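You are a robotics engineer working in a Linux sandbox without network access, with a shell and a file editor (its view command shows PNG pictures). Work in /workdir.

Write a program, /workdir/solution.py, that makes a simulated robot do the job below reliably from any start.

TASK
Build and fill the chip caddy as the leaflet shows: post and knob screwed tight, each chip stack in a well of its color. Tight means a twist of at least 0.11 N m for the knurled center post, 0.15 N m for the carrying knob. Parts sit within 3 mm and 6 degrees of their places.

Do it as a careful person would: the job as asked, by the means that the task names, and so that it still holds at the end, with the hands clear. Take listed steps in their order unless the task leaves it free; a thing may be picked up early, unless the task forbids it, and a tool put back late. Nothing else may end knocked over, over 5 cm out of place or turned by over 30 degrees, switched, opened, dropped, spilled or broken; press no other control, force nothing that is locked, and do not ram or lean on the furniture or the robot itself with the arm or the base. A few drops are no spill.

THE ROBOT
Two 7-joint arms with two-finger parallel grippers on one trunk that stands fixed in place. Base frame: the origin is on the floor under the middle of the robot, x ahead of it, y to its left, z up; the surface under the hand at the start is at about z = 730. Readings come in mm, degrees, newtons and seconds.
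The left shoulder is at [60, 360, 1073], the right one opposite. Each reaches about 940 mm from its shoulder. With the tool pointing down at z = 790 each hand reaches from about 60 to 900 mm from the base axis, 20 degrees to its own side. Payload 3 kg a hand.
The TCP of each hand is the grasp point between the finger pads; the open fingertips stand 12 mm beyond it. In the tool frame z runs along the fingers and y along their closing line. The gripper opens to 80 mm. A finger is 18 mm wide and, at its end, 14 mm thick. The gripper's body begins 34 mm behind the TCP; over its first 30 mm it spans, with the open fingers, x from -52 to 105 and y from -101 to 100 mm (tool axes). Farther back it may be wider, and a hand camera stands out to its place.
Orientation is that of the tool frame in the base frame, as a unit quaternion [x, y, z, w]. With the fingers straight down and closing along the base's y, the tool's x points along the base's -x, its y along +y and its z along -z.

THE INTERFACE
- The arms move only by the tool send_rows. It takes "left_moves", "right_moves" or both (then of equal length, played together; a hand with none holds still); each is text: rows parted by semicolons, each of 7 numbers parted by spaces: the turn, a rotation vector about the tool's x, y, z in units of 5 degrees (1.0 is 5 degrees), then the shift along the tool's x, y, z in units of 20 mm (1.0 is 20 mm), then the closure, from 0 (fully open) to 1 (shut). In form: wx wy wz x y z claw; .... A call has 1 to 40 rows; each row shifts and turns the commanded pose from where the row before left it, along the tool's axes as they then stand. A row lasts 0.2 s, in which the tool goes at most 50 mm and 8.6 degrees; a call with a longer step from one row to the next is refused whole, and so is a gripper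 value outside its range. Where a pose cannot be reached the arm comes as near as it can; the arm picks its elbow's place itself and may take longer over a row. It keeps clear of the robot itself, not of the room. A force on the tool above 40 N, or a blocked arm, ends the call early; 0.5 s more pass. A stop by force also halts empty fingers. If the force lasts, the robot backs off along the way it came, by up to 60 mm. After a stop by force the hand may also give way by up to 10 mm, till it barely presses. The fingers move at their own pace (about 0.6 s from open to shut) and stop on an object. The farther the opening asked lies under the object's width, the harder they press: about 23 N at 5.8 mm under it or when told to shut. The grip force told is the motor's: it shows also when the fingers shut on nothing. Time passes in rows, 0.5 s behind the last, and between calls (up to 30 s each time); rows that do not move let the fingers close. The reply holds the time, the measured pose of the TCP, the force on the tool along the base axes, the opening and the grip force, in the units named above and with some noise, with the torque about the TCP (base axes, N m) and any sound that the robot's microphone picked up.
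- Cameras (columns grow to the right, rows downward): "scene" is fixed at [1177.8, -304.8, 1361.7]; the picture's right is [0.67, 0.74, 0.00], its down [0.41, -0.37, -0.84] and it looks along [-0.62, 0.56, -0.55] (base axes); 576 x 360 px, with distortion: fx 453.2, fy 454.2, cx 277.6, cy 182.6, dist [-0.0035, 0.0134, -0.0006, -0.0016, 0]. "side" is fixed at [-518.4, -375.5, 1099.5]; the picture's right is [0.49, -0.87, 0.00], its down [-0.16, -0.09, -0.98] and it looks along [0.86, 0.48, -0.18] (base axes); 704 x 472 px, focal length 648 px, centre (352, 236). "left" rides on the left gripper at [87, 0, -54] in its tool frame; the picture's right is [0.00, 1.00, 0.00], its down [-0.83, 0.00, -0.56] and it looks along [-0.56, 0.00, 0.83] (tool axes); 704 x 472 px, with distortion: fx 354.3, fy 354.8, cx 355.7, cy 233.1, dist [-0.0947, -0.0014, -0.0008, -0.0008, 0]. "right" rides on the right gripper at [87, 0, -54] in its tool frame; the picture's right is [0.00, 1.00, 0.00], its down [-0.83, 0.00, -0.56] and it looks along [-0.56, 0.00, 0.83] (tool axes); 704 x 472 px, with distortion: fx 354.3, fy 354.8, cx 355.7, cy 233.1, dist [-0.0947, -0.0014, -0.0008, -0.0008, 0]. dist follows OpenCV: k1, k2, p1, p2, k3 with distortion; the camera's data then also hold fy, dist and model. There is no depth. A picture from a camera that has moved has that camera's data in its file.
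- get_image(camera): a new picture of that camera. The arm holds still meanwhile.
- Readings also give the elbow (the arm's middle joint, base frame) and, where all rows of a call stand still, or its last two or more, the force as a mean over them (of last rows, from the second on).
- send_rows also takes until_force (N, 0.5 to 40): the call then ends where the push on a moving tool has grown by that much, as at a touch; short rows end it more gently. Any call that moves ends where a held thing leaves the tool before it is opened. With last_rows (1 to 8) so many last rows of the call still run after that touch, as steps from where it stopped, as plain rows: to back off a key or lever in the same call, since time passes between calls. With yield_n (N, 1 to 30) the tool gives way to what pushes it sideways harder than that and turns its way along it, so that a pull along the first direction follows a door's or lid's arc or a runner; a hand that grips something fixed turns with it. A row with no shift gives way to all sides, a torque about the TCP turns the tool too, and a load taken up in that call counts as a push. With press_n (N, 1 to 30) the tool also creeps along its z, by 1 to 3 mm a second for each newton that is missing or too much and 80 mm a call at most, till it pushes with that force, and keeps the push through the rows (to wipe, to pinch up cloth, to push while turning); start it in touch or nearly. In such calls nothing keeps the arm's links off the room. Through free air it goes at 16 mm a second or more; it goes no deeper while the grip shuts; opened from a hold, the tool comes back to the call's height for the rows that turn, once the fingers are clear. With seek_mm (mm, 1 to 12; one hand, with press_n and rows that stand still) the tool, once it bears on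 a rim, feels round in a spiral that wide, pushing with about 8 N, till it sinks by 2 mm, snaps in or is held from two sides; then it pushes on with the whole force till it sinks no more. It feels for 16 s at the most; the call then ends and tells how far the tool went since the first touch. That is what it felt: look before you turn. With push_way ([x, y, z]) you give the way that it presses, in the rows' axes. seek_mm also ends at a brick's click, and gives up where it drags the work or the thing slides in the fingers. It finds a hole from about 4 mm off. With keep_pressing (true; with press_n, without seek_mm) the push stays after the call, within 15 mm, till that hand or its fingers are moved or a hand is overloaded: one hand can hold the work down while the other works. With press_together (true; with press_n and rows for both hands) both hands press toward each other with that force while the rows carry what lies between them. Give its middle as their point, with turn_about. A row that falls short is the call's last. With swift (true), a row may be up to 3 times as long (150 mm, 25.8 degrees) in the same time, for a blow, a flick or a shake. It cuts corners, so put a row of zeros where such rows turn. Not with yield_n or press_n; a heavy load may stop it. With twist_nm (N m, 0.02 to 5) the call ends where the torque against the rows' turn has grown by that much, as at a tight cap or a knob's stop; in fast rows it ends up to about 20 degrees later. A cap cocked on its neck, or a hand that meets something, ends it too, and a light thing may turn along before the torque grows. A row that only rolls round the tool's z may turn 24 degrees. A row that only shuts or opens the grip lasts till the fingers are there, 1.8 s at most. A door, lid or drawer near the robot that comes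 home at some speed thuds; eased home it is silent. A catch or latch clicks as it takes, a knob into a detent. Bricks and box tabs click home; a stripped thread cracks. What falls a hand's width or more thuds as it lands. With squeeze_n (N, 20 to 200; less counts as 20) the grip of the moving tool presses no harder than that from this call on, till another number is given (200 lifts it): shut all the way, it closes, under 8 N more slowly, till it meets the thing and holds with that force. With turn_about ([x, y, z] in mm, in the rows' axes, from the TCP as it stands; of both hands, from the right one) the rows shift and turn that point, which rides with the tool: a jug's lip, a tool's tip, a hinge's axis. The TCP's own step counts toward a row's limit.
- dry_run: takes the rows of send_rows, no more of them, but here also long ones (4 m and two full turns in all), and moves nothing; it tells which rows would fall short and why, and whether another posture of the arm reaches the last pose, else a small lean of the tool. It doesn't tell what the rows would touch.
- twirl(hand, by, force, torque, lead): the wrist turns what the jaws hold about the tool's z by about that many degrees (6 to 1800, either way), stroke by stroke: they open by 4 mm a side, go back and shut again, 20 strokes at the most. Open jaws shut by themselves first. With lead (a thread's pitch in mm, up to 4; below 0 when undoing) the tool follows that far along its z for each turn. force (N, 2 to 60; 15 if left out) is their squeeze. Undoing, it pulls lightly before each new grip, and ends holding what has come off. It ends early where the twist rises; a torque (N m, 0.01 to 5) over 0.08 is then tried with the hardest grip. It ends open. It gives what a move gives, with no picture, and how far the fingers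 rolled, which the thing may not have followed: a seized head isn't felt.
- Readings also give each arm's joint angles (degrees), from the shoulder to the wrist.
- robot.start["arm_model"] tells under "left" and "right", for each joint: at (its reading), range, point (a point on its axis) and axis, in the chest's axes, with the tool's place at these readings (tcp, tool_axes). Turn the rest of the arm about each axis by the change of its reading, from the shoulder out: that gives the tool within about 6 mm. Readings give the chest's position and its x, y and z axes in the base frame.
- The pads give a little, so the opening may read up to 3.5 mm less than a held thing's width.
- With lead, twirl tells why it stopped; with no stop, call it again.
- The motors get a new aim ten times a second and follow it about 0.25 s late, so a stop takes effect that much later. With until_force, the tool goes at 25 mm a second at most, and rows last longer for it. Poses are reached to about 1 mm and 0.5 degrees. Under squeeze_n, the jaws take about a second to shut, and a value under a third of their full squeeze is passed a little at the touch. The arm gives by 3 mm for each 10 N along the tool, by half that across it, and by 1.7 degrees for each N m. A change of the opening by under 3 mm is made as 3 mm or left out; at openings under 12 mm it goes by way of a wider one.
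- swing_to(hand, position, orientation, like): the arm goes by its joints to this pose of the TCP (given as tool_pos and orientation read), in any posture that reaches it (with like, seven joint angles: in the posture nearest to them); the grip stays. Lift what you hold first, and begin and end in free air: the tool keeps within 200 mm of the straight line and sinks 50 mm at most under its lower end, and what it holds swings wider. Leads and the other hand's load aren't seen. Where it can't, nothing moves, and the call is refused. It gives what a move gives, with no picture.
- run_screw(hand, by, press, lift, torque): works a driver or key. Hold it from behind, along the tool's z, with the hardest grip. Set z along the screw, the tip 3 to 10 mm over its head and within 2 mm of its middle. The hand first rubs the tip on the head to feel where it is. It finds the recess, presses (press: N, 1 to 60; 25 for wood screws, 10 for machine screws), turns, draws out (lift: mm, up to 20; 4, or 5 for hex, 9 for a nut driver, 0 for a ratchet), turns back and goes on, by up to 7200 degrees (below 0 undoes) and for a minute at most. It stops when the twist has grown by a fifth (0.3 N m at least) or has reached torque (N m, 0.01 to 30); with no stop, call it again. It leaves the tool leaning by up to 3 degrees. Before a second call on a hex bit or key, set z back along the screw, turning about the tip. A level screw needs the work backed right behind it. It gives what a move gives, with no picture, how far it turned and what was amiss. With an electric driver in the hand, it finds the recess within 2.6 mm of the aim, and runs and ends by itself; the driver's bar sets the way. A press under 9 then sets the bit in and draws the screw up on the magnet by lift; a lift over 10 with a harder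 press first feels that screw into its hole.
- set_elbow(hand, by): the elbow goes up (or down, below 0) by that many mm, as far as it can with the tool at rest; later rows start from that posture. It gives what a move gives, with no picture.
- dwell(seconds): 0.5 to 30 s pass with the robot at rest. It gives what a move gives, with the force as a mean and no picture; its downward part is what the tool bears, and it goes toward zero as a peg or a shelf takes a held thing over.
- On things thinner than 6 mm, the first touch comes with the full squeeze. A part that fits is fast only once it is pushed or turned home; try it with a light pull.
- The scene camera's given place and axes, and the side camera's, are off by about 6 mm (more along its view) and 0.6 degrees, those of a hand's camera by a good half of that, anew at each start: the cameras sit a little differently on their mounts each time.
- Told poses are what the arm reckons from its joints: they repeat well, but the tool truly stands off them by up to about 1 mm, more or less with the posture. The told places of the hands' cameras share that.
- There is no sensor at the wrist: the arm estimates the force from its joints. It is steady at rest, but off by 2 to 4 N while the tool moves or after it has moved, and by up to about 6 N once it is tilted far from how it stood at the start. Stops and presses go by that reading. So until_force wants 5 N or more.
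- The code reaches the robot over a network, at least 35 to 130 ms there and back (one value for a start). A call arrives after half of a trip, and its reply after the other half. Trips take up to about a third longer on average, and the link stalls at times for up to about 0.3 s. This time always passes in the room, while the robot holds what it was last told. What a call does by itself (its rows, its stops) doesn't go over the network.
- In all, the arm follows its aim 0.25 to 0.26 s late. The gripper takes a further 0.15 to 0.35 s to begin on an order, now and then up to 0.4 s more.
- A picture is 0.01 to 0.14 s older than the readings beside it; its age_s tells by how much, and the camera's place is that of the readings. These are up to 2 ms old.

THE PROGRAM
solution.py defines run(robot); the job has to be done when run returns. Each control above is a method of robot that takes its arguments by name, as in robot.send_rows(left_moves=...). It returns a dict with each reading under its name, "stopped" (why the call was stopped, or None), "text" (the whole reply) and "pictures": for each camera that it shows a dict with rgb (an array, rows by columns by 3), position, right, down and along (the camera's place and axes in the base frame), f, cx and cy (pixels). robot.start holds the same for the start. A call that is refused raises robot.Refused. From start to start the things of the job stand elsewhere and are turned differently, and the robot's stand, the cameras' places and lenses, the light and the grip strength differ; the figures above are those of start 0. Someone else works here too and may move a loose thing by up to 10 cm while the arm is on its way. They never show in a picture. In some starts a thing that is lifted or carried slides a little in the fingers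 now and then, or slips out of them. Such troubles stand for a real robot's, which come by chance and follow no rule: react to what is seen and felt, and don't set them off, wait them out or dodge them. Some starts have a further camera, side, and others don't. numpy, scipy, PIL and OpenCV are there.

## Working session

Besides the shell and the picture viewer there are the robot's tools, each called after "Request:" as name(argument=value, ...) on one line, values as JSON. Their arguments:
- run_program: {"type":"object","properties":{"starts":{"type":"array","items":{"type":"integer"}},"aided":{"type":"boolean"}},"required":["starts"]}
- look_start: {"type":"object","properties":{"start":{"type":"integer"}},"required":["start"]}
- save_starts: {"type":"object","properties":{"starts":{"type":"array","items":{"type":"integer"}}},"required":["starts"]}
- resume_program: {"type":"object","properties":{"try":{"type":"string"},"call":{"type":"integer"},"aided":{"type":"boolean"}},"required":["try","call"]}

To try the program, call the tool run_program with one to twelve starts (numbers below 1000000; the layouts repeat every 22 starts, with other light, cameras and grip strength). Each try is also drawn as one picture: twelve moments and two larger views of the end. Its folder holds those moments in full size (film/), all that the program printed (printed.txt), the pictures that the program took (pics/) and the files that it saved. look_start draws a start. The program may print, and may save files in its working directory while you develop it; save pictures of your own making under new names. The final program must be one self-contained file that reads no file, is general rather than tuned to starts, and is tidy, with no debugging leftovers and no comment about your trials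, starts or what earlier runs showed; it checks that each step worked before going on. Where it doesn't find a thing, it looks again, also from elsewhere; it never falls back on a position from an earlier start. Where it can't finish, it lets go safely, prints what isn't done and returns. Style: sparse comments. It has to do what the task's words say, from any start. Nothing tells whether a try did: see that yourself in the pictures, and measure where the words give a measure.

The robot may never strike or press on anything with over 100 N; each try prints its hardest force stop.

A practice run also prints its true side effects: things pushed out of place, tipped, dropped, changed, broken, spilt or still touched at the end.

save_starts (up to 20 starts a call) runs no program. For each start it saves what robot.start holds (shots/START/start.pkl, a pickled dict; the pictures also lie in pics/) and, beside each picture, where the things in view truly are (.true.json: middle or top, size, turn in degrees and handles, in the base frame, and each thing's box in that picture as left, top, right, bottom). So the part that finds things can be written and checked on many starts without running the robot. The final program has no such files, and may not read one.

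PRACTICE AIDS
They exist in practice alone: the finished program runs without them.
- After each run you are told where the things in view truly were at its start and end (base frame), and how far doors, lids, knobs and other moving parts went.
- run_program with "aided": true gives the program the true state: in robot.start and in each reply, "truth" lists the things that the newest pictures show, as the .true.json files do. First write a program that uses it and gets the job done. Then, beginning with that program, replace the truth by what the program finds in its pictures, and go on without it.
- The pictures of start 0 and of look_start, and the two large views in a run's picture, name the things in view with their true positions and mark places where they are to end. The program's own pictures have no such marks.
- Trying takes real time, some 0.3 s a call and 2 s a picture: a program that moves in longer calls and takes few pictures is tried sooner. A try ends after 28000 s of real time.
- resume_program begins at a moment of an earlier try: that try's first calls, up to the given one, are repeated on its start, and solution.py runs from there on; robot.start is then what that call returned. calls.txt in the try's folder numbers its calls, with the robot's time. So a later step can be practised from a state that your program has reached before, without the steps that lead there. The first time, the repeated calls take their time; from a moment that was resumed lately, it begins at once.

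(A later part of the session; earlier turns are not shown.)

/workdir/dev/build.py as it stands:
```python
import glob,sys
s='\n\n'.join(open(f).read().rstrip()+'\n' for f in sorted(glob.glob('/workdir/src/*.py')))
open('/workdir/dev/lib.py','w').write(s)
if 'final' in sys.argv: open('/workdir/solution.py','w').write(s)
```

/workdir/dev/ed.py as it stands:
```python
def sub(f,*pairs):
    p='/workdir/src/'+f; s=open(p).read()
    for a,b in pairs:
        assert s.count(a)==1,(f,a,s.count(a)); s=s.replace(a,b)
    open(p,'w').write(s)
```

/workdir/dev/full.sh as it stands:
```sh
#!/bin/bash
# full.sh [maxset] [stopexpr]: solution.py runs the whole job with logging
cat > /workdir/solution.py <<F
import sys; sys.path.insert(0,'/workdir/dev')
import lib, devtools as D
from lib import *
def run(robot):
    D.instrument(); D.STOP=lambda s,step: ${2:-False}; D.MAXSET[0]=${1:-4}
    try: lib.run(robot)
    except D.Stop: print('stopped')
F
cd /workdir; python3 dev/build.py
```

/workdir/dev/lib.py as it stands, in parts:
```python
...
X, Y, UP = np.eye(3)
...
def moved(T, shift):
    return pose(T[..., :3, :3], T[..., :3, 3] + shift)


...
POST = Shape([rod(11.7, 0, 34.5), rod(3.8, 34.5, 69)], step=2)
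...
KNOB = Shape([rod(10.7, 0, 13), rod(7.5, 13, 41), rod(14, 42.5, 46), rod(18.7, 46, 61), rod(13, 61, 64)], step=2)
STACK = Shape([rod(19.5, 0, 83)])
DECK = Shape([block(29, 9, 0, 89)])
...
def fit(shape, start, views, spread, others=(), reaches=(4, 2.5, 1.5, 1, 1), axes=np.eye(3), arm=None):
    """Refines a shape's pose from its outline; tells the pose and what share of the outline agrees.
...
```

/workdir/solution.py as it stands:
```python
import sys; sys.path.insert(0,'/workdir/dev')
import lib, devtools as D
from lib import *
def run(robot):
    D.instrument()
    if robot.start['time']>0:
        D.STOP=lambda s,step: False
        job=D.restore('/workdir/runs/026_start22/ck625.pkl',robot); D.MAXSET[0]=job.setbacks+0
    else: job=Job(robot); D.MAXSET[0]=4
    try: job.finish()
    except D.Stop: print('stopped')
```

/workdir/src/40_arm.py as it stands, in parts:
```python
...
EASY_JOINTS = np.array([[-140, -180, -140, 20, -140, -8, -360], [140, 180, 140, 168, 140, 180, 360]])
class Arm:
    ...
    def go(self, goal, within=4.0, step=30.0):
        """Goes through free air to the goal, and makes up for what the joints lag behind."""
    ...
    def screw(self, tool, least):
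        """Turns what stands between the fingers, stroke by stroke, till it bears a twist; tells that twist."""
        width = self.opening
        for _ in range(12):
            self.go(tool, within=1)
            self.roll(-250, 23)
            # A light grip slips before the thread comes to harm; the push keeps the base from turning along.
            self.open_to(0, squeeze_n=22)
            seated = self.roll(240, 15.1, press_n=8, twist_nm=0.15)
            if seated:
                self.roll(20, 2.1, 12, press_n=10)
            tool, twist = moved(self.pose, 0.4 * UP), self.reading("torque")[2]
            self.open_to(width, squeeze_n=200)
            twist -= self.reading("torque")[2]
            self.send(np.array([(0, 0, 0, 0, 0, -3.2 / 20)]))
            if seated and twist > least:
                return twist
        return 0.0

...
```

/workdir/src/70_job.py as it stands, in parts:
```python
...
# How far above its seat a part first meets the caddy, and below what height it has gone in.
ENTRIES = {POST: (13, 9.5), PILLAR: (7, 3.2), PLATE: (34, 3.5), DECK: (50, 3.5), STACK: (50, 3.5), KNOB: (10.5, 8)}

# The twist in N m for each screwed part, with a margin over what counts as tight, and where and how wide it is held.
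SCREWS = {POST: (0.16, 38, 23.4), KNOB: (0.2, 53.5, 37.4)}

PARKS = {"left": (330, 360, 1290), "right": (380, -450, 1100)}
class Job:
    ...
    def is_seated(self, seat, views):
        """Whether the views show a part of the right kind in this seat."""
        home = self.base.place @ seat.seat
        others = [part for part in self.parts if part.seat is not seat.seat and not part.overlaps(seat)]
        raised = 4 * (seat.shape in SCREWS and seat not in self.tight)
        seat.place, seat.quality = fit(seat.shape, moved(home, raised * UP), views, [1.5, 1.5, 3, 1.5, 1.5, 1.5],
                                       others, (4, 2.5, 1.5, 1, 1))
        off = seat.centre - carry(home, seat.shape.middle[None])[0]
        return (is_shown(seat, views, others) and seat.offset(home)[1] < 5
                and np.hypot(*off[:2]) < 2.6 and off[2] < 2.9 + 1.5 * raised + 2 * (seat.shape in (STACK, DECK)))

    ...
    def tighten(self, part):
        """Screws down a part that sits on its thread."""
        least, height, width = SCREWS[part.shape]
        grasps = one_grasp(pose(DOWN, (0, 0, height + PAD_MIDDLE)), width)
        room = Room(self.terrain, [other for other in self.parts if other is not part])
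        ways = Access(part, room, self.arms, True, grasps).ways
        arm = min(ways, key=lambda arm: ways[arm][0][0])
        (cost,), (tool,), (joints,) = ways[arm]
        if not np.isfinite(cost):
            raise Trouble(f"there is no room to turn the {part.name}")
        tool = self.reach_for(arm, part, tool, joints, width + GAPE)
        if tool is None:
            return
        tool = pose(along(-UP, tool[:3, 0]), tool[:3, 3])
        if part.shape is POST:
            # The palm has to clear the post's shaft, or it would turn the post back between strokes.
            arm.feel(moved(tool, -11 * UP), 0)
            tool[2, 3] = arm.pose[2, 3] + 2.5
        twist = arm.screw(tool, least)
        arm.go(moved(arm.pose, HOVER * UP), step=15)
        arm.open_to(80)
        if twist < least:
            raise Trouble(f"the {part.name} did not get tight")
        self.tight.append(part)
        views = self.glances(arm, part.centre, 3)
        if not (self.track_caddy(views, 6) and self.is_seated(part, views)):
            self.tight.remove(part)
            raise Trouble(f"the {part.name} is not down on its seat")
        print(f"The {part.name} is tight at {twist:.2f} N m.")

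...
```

```bash
cd /workdir/dev; python3 - <<'E'
from ed import sub
sub('70_job.py',("KNOB: (10.5, 8)}","KNOB: (12, 9.9)}"),
('''# The twist in N m for each screwed part, with a margin over what counts as tight, and where and how wide it is held.
SCREWS = {POST: (0.16, 38, 23.4), KNOB: (0.2, 53.5, 37.4)}
''','''# For the screwed parts: the twist in N m, with a margin over what counts as tight, how far above their seats they
# rest on their threads, and at what height and width they are held to be turned.
Screw = namedtuple("Screw", "twist rise height width")
SCREWS = {POST: Screw(0.16, 6, 38, 23.4), KNOB: Screw(0.2, 8, 53.5, 37.4)}
'''),
("        raised = 4 * (seat.shape in SCREWS and seat not in self.tight)\n        seat.place, seat.quality = fit(seat.shape, moved(home, raised * UP), views,",
 "        rise = SCREWS[seat.shape].rise if seat.shape in SCREWS and seat not in self.tight else 0\n        seat.place, seat.quality = fit(seat.shape, moved(home, 0.7 * rise * UP), views,"),
("off[2] < 2.9 + 1.5 * raised + 2 * (seat.shape in (STACK, DECK)))","off[2] < rise + (5 if seat.shape in (STACK, DECK) else 2.9))"),
("least, height, width = SCREWS[part.shape]","least, _, height, width = SCREWS[part.shape]"))
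sub('40_arm.py',("        for _ in range(12):\n            self.go(tool, within=1)","        for _ in range(24):\n            self.go(tool, within=1)"))
E
cd ..; dev/full.sh 4
```

```text
(no output)
```

Request:
run_program(starts=[45,46,47,48])

```text
start 45: the program ran to its end; ended at 1553 s after 901 calls; force stops 0; side effects: none; picture: runs/029_start45/film.png
truly, at the start (base frame, mm): caddy base middle [588.0, 205.0, 755.0], turned 0.0 degrees; brass pillar middle [676.0, -31.0, 764.0], turned -48.0 degrees; brass pillar middle [540.0, -23.0, 764.0], turned -44.0 degrees; brass pillar middle [673.0, 7.0, 764.0], turned -137.0 degrees; brass pillar middle [717.0, -30.0, 746.0], turned -176.0 degrees; guide plate middle [370.0, 77.0, 751.0], turned 0.0 degrees; white chip stack middle [824.0, 221.0, 780.0], turned 0.0 degrees; red chip stack middle [751.0, 293.0, 780.0], turned 47.0 degrees; green chip stack middle [843.0, 81.0, 780.0], turned 14.0 degrees; blue chip stack middle [751.0, 149.0, 780.0], turned 141.0 degrees; white chip stack middle [751.0, 77.0, 780.0], turned -172.0 degrees; red chip stack middle [824.0, 149.0, 780.0], turned -125.0 degrees; green chip stack middle [751.0, 221.0, 780.0], turned -78.0 degrees; blue chip stack middle [824.0, 293.0, 780.0], turned -31.0 degrees; purple card deck middle [313.0, 270.0, 783.0], turned 0.0 degrees; purple card deck middle [333.0, 222.0, 783.0], turned -39.0 degrees
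truly, at the end (base frame, mm): caddy base middle [615.0, 221.0, 755.0], turned 1.0 degrees; brass pillar middle [577.0, 308.0, 778.0], turned -12.0 degrees; brass pillar middle [702.0, 260.0, 778.0], turned -69.0 degrees; brass pillar middle [654.0, 134.0, 778.0], turned -146.0 degrees; brass pillar middle [529.0, 182.0, 778.0], turned 33.0 degrees; guide plate middle [616.0, 221.0, 808.0], turned -179.0 degrees; white chip stack middle [537.0, 218.0, 792.0], turned -62.0 degrees; red chip stack middle [562.0, 165.0, 792.0], turned 33.0 degrees; green chip stack middle [618.0, 144.0, 792.0], turned -103.0 degrees; blue chip stack middle [558.0, 275.0, 792.0], turned -163.0 degrees; white chip stack middle [694.0, 223.0, 792.0], turned -149.0 degrees; red chip stack middle [669.0, 278.0, 792.0], turned -90.0 degrees; green chip stack middle [614.0, 299.0, 792.0], turned -83.0 degrees; blue chip stack middle [673.0, 167.0, 792.0], turned 163.0 degrees; purple card deck middle [616.0, 191.0, 795.0], turned 2.0 degrees; purple card deck middle [614.0, 251.0, 795.0], turned 2.0 degrees
Setback: the post did not stay where it was put.
Setback: the caddy is no longer where it was.
The post is tight at 0.31 N m.
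The knob is tight at 0.32 N m.

start 46: the program ran to its end; ended at 1207 s after 681 calls; force stops 0; side effects: none; picture: runs/029_start46/film.png
truly, at the start (base frame, mm): caddy base middle [588.0, 155.0, 755.0], turned 0.0 degrees; brass pillar middle [518.0, -45.0, 766.0], turned 0.0 degrees; brass pillar middle [698.0, -114.0, 737.0], turned 167.0 degrees; brass pillar middle [692.0, -45.0, 766.0], turned -151.0 degrees; brass pillar middle [601.0, -54.0, 764.0], turned 125.0 degrees; guide plate middle [370.0, 27.0, 751.0], turned 0.0 degrees; white chip stack middle [824.0, 171.0, 780.0], turned 0.0 degrees; red chip stack middle [751.0, 243.0, 780.0], turned 47.0 degrees; green chip stack middle [852.0, 16.0, 780.0], turned -160.0 degrees; blue chip stack middle [751.0, 99.0, 780.0], turned 141.0 degrees; white chip stack middle [608.0, -150.0, 749.0], turned -5.0 degrees; red chip stack middle [850.0, 93.0, 780.0], turned 167.0 degrees; green chip stack middle [751.0, 171.0, 780.0], turned -78.0 degrees; blue chip stack middle [824.0, 243.0, 780.0], turned -31.0 degrees; purple card deck middle [313.0, 220.0, 783.0], turned 0.0 degrees; purple card deck middle [411.0, 220.0, 783.0], turned 0.0 degrees
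truly, at the end (base frame, mm): caddy base middle [589.0, 153.0, 755.0], turned 0.0 degrees; brass pillar middle [626.0, 66.0, 778.0], turned 3.0 degrees; brass pillar middle [677.0, 190.0, 778.0], turned -160.0 degrees; brass pillar middle [553.0, 241.0, 778.0], turned -81.0 degrees; brass pillar middle [502.0, 117.0, 778.0], turned 125.0 degrees; guide plate middle [589.0, 153.0, 808.0], turned 0.0 degrees; white chip stack middle [667.0, 153.0, 792.0], turned -28.0 degrees; red chip stack middle [645.0, 208.0, 792.0], turned 12.0 degrees; green chip stack middle [590.0, 74.0, 792.0], turned -57.0 degrees; blue chip stack middle [645.0, 98.0, 792.0], turned 129.0 degrees; white chip stack middle [512.0, 153.0, 792.0], turned 166.0 degrees; red chip stack middle [534.0, 97.0, 792.0], turned -123.0 degrees; green chip stack middle [589.0, 230.0, 792.0], turned 29.0 degrees; blue chip stack middle [534.0, 209.0, 792.0], turned 95.0 degrees; purple card deck middle [589.0, 123.0, 795.0], turned 0.0 degrees; purple card deck middle [589.0, 183.0, 795.0], turned -180.0 degrees
The post is tight at 0.21 N m.
Setback: the blue stack slipped out of the hand.
The knob is tight at 0.25 N m.

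start 47: the program ran to its end; ended at 1330 s after 770 calls; force stops 0; side effects: none; picture: runs/029_start47/film.png
truly, at the start (base frame, mm): caddy base middle [591.0, 200.0, 755.0], turned -1.0 degrees; brass pillar middle [519.0, 1.0, 766.0], turned -1.0 degrees; brass pillar middle [799.0, 74.0, 764.0], turned -14.0 degrees; brass pillar middle [628.0, -75.0, 737.0], turned 125.0 degrees; brass pillar middle [713.0, 27.0, 764.0], turned 82.0 degrees; guide plate middle [372.0, 75.0, 751.0], turned -1.0 degrees; white chip stack middle [859.0, 210.0, 780.0], turned -48.0 degrees; red chip stack middle [755.0, 286.0, 780.0], turned 46.0 degrees; green chip stack middle [846.0, 63.0, 780.0], turned -104.0 degrees; blue chip stack middle [754.0, 142.0, 780.0], turned 140.0 degrees; white chip stack middle [762.0, -104.0, 749.0], turned 7.0 degrees; red chip stack middle [827.0, 141.0, 780.0], turned -126.0 degrees; green chip stack middle [754.0, 214.0, 780.0], turned -79.0 degrees; blue chip stack middle [850.0, 302.0, 780.0], turned 4.0 degrees; purple card deck middle [300.0, 319.0, 783.0], turned 126.0 degrees; purple card deck middle [415.0, 267.0, 783.0], turned -1.0 degrees
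truly, at the end (base frame, mm): caddy base middle [593.0, 197.0, 755.0], turned 0.0 degrees; brass pillar middle [556.0, 284.0, 778.0], turned 20.0 degrees; brass pillar middle [506.0, 159.0, 778.0], turned 2.0 degrees; brass pillar middle [631.0, 110.0, 778.0], turned -45.0 degrees; brass pillar middle [681.0, 234.0, 778.0], turned 59.0 degrees; guide plate middle [593.0, 197.0, 808.0], turned 1.0 degrees; white chip stack middle [671.0, 198.0, 792.0], turned 81.0 degrees; red chip stack middle [538.0, 142.0, 792.0], turned 32.0 degrees; green chip stack middle [592.0, 274.0, 792.0], turned 173.0 degrees; blue chip stack middle [648.0, 143.0, 792.0], turned -19.0 degrees; white chip stack middle [515.0, 195.0, 792.0], turned -7.0 degrees; red chip stack middle [648.0, 253.0, 792.0], turned 107.0 degrees; green chip stack middle [593.0, 119.0, 792.0], turned 157.0 degrees; blue chip stack middle [537.0, 252.0, 792.0], turned -123.0 degrees; purple card deck middle [594.0, 169.0, 795.0], turned -179.0 degrees; purple card deck middle [592.0, 226.0, 795.0], turned 0.0 degrees
Setback: the post did not go into its place.
Setback: the post slipped out of the hand.
The post is tight at 0.25 N m.
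Setback: the pillar is no longer where it was.
Setback: the knob slipped out of the hand.
Setback: there is no way to bring the knob to its place.
stopped

start 48: the program ran to its end; ended at 1290 s after 751 calls; force stops 0; side effects: cc handle on the floor; picture: runs/029_start48/film.png
truly, at the start (base frame, mm): caddy base middle [583.0, 196.0, 755.0], turned 0.0 degrees; brass pillar middle [545.0, -42.0, 764.0], turned -65.0 degrees; brass pillar middle [691.0, -59.0, 739.0], turned 80.0 degrees; brass pillar middle [863.0, -1.0, 755.0], turned -57.0 degrees; brass pillar middle [581.0, 24.0, 764.0], turned -101.0 degrees; guide plate middle [366.0, 66.0, 751.0], turned 0.0 degrees; white chip stack middle [819.0, 214.0, 780.0], turned 0.0 degrees; red chip stack middle [745.0, 285.0, 780.0], turned 47.0 degrees; green chip stack middle [796.0, 56.0, 780.0], turned -41.0 degrees; blue chip stack middle [746.0, 141.0, 780.0], turned 141.0 degrees; white chip stack middle [746.0, -6.0, 780.0], turned -176.0 degrees; red chip stack middle [917.0, 132.0, 750.0], turned 85.0 degrees; green chip stack middle [746.0, 213.0, 780.0], turned -78.0 degrees; blue chip stack middle [828.0, 304.0, 780.0], turned 128.0 degrees; purple card deck middle [307.0, 258.0, 783.0], turned 0.0 degrees; purple card deck middle [405.0, 259.0, 783.0], turned 0.0 degrees
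truly, at the end (base frame, mm): caddy base middle [583.0, 196.0, 755.0], turned 2.0 degrees; brass pillar middle [544.0, 283.0, 778.0], turned 15.0 degrees; brass pillar middle [670.0, 235.0, 778.0], turned 84.0 degrees; brass pillar middle [622.0, 110.0, 778.0], turned -18.0 degrees; brass pillar middle [497.0, 157.0, 778.0], turned -95.0 degrees; guide plate middle [583.0, 196.0, 808.0], turned -178.0 degrees; white chip stack middle [506.0, 194.0, 792.0], turned 5.0 degrees; red chip stack middle [530.0, 140.0, 792.0], turned 83.0 degrees; green chip stack middle [585.0, 118.0, 792.0], turned 30.0 degrees; blue chip stack middle [641.0, 142.0, 792.0], turned 103.0 degrees; white chip stack middle [661.0, 198.0, 792.0], turned -151.0 degrees; red chip stack middle [636.0, 252.0, 792.0], turned 174.0 degrees; green chip stack middle [581.0, 274.0, 792.0], turned -89.0 degrees; blue chip stack middle [526.0, 250.0, 792.0], turned 7.0 degrees; purple card deck middle [584.0, 166.0, 795.0], turned -178.0 degrees; purple card deck middle [584.0, 226.0, 795.0], turned -178.0 degrees
The post is tight at 0.20 N m.
Setback: the knob is no longer where it was.
Setback: the plate slipped out of the hand.
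Setback: the knob was not found.
Setback: the knob was not found.
Setback: the knob was not found.
stopped
```

```bash
cd /workdir; for s in 45 46 47 48; do echo "=== $s"; grep -h "^TAKE\|TROUBLE\|LOWER False" runs/029_start$s/log.txt | sed 's/  */ /g' | cut -c1-125 | awk '/^TAKE/{ if ($0 ~ /spot/ || $0 !~ /cost[0-5]\./) print; next} {print}'; grep CHECKP runs/029_start$s/log.txt | tail -1; done
```

```text
=== 45
TAKE post [757.4 -35.5 751.4] tilt74 right cost7.8 lean-90 h47 tilts 16/0 -> spot [536. 48. 751.3]
TAKE post [535.4 48.9 751.3] tilt90 left cost6.4 lean75 h47 tilts 15/75 -> seat [587.2 204.1 794.1]
TROUBLE the post did not stay where it was put ['advance', 'put', 'confirm']
TAKE post [583.2 233. 765.6] tilt106 left cost4.7 lean-82 h12 tilts 24/8 -> spot [536. 48. 751.3]
 LOWER False off=[-0. -0.8 20.2]
 LOWER False off=[-0.4 -0.9 20.1]
TAKE post [535.4 49.3 751.3] tilt90 left cost6.8 lean76 h58 tilts 14/76 -> seat [587.3 204.2 794.2]
TROUBLE the caddy is no longer where it was ['advance', 'put']
TAKE pillar [715.9 -29.8 746.4] tilt90 right cost9.9 lean58 h25 tilts 32/58 -> seat [526.6 181.7 778.1]
 LOWER False off=[ 1.4 -1.3 69.8]
TAKE green stack [842.5 80.4 781.1] tilt0 left cost6.1 lean15 h76 tilts 15/15 -> seat [616.2 142.6 791.6]
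TAKE knob [838.5 -42.1 751.8] tilt69 right cost6.9 lean-100 h54 tilts 31/20 -> spot [440. 96. 755.7]
CHECKPOINT 801 clock 2420
=== 46
TAKE pillar [ 697.6 -114.2 737.6] tilt90 right cost6.8 lean100 h34 tilts 10/10 -> spot [ 476. -132. 737.6]
TAKE pillar [ 475.7 -132.2 737.6] tilt90 right cost9.6 lean64 h34 tilts 26/64 -> spot [ 476. -132. 756.4]
TROUBLE the blue stack slipped out of the hand ['advance', 'put', 'travel', 'go', 'move', 'send', 'call']
TAKE green stack [852.5 15. 781.4] tilt0 left cost7.3 lean25 h70 tilts 25/25 -> seat [588.4 75.5 792.7]
CHECKPOINT 592 clock 1885
=== 47
TAKE pillar [712.9 26. 765.7] tilt0 left cost3.3 lean0 h34 tilts 0/0 -> spot [272. -96. 756.7]
TAKE post [749.5 23.7 751.9] tilt90 left cost3.2 lean-90 h18 tilts 0/0 -> spot [608. 24. 751.9]
 LOWER False off=[ 2.1 0.4 19.7]
 LOWER False off=[-0.1 0.6 19.6]
TROUBLE the post did not go into its place ['advance', 'put']
TAKE post [486.4 -84.7 742.9] tilt90 left cost6.9 lean64 h47 tilts 26/64 -> seat [590.8 199.3 794.7]
TROUBLE the post slipped out of the hand ['advance', 'take', 'go', 'move', 'send', 'call']
TAKE post [484.7 -81.3 742.9] tilt90 left cost7.9 lean64 h58 tilts 26/64 -> seat [590.7 198.7 794.9]
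TAKE pillar [627.4 -76.2 737.9] tilt90 right cost9.6 lean75 h34 tilts 15/75 -> seat [630.3 108.9 779.7]
TROUBLE the pillar is no longer where it was ['advance', 'take', 'reach_for']
TAKE pillar [555.7 -94.3 737.9] tilt90 right cost13.0 lean70 h34 tilts 20/70 -> seat [629.9 108.3 779.7]
TAKE pillar [799. 73.5 765.7] tilt0 left cost13.8 lean52 h37 tilts 52/52 -> seat [505.6 159.9 779.4]
TAKE white stack [ 762.2 -104.2 750.7] tilt90 right cost10.0 lean58 h76 tilts 32/58 -> seat [514.6 195.8 792.9]
TAKE green stack [845.8 62. 781.7] tilt0 left cost6.9 lean25 h76 tilts 25/25 -> seat [589.8 274.2 793.1]
TAKE knob [864.5 -10.8 752.6] tilt69 right cost8.4 lean-12 h54 tilts 57/12 -> seat [591.9 196.9 853.1]
TROUBLE the knob slipped out of the hand ['advance', 'put', 'travel', 'go', 'move', 'send', 'call']
TROUBLE there is no way to bring the knob to its place ['advance', 'next_move']
CHECKPOINT 769 clock 2227
=== 48
TAKE post [671.1 -97.8 741.7] tilt90 left cost9.8 lean75 h58 tilts 15/75 -> seat [582.9 196. 793.5]
TAKE white stack [745.5 -5.7 780.5] tilt0 left cost1.8 lean15 h54 tilts 15/15 -> spot [524. 48. 780.5]
TROUBLE the knob is no longer where it was ['advance', 'take', 'reach_for', 'check_surroundings']
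TAKE white stack [745.8 -5.9 780.5] tilt0 left cost2.2 lean0 h76 tilts 0/0 -> spot [308. -84. 771.5]
TAKE pillar [862.3 -0.3 755.5] tilt0 right cost11.9 lean58 h37 tilts 58/58 -> seat [621.7 109.6 778.4]
TAKE pillar [687.4 -63.4 736.8] tilt90 right cost17.9 lean-45 h37 tilts 45/45 -> spot [548. -24. 764.5]
TAKE pillar [686.7 -65.8 737.9] tilt94 left cost15.3 lean-100 h37 tilts 6/10 -> spot [536. 36. 745.7]
TAKE pillar [538.2 33.5 745.8] tilt90 right cost8.1 lean64 h34 tilts 26/64 -> spot [548. -24. 764.5]
TROUBLE the plate slipped out of the hand ['advance', 'put', 'travel', 'go', 'move', 'send', 'call']
TAKE red stack [917.1 132.3 749.5] tilt90 left cost14.1 lean-64 h64 tilts 27/64 -> spot [344. 12. 780.5]
TROUBLE the knob was not found ['advance']
TROUBLE the knob was not found ['advance']
TROUBLE the knob was not found ['advance']
CHECKPOINT 751 clock 2157
```

```bash
cd /workdir; wc -l src/*.py; ls runs | tail -20; cat dev/full.sh; cat dev/res.sh; cat dev/lg.sh
```

```text
  108 src/00_head.py
  179 src/10_shapes.py
   97 src/20_view.py
  100 src/25_fit.py
   66 src/30_linkage.py
  161 src/40_arm.py
  200 src/50_find.py
  106 src/55_relief.py
   51 src/60_plan.py
   55 src/62_route.py
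  260 src/65_moves.py
  448 src/70_job.py
 1831 total
014_start23
014_start37
015_start22
016_start22
017_start22
018_start22
019_start22
020_start22
021_start22
022_start22
023_start22
024_start22
025_start22
026_start22
027_start22
028_start22
029_start45
029_start46
029_start47
029_start48
#!/bin/bash
# full.sh [maxset] [stopexpr]: solution.py runs the whole job with logging
cat > /workdir/solution.py <<F
import sys; sys.path.insert(0,'/workdir/dev')
import lib, devtools as D
from lib import *
def run(robot):
    D.instrument(); D.STOP=lambda s,step: ${2:-False}; D.MAXSET[0]=${1:-4}
    try: lib.run(robot)
    except D.Stop: print('stopped')
F
cd /workdir; python3 dev/build.py
#!/bin/bash
# res.sh RUN CK [maxset] [stopexpr]: solution.py resumes from that checkpoint (or runs the whole job from a fresh start)
d=$(ls -d /workdir/runs/$1*)
cat > /workdir/solution.py <<F
import sys; sys.path.insert(0,'/workdir/dev')
import lib, devtools as D
from lib import *
def run(robot):
    D.instrument()
    if robot.start['time']>0:
        D.STOP=lambda s,step: ${4:-False}
        job=D.restore('$d/ck$2.pkl',robot); D.MAXSET[0]=job.setbacks+${3:-1}
    else: job=Job(robot); D.MAXSET[0]=4
    try: job.finish()
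    except D.Stop: print('stopped')
F
cd /workdir; python3 dev/build.py
#!/bin/bash
# lg.sh RUN [from] [to]: compact log
awk -v a=${2:-0} -v b=${3:-99999} '{ if ($1 ~ /^[0-9]+$/) n=$1; if (n>=a && n<=b) print }' /workdir/runs/$1*/log.txt | grep -v " pic$" | sed -e 's/stopped in row \([0-9]*\) ([a-z]* hand): /STOP\1 /' -e 's/the force on the tool changed by as much.*(/touch (/' -e "s/{'until_force': 6}/U/" -e 's/send_ //' -e 's/  */ /g' | cut -c1-${W:-170}
```

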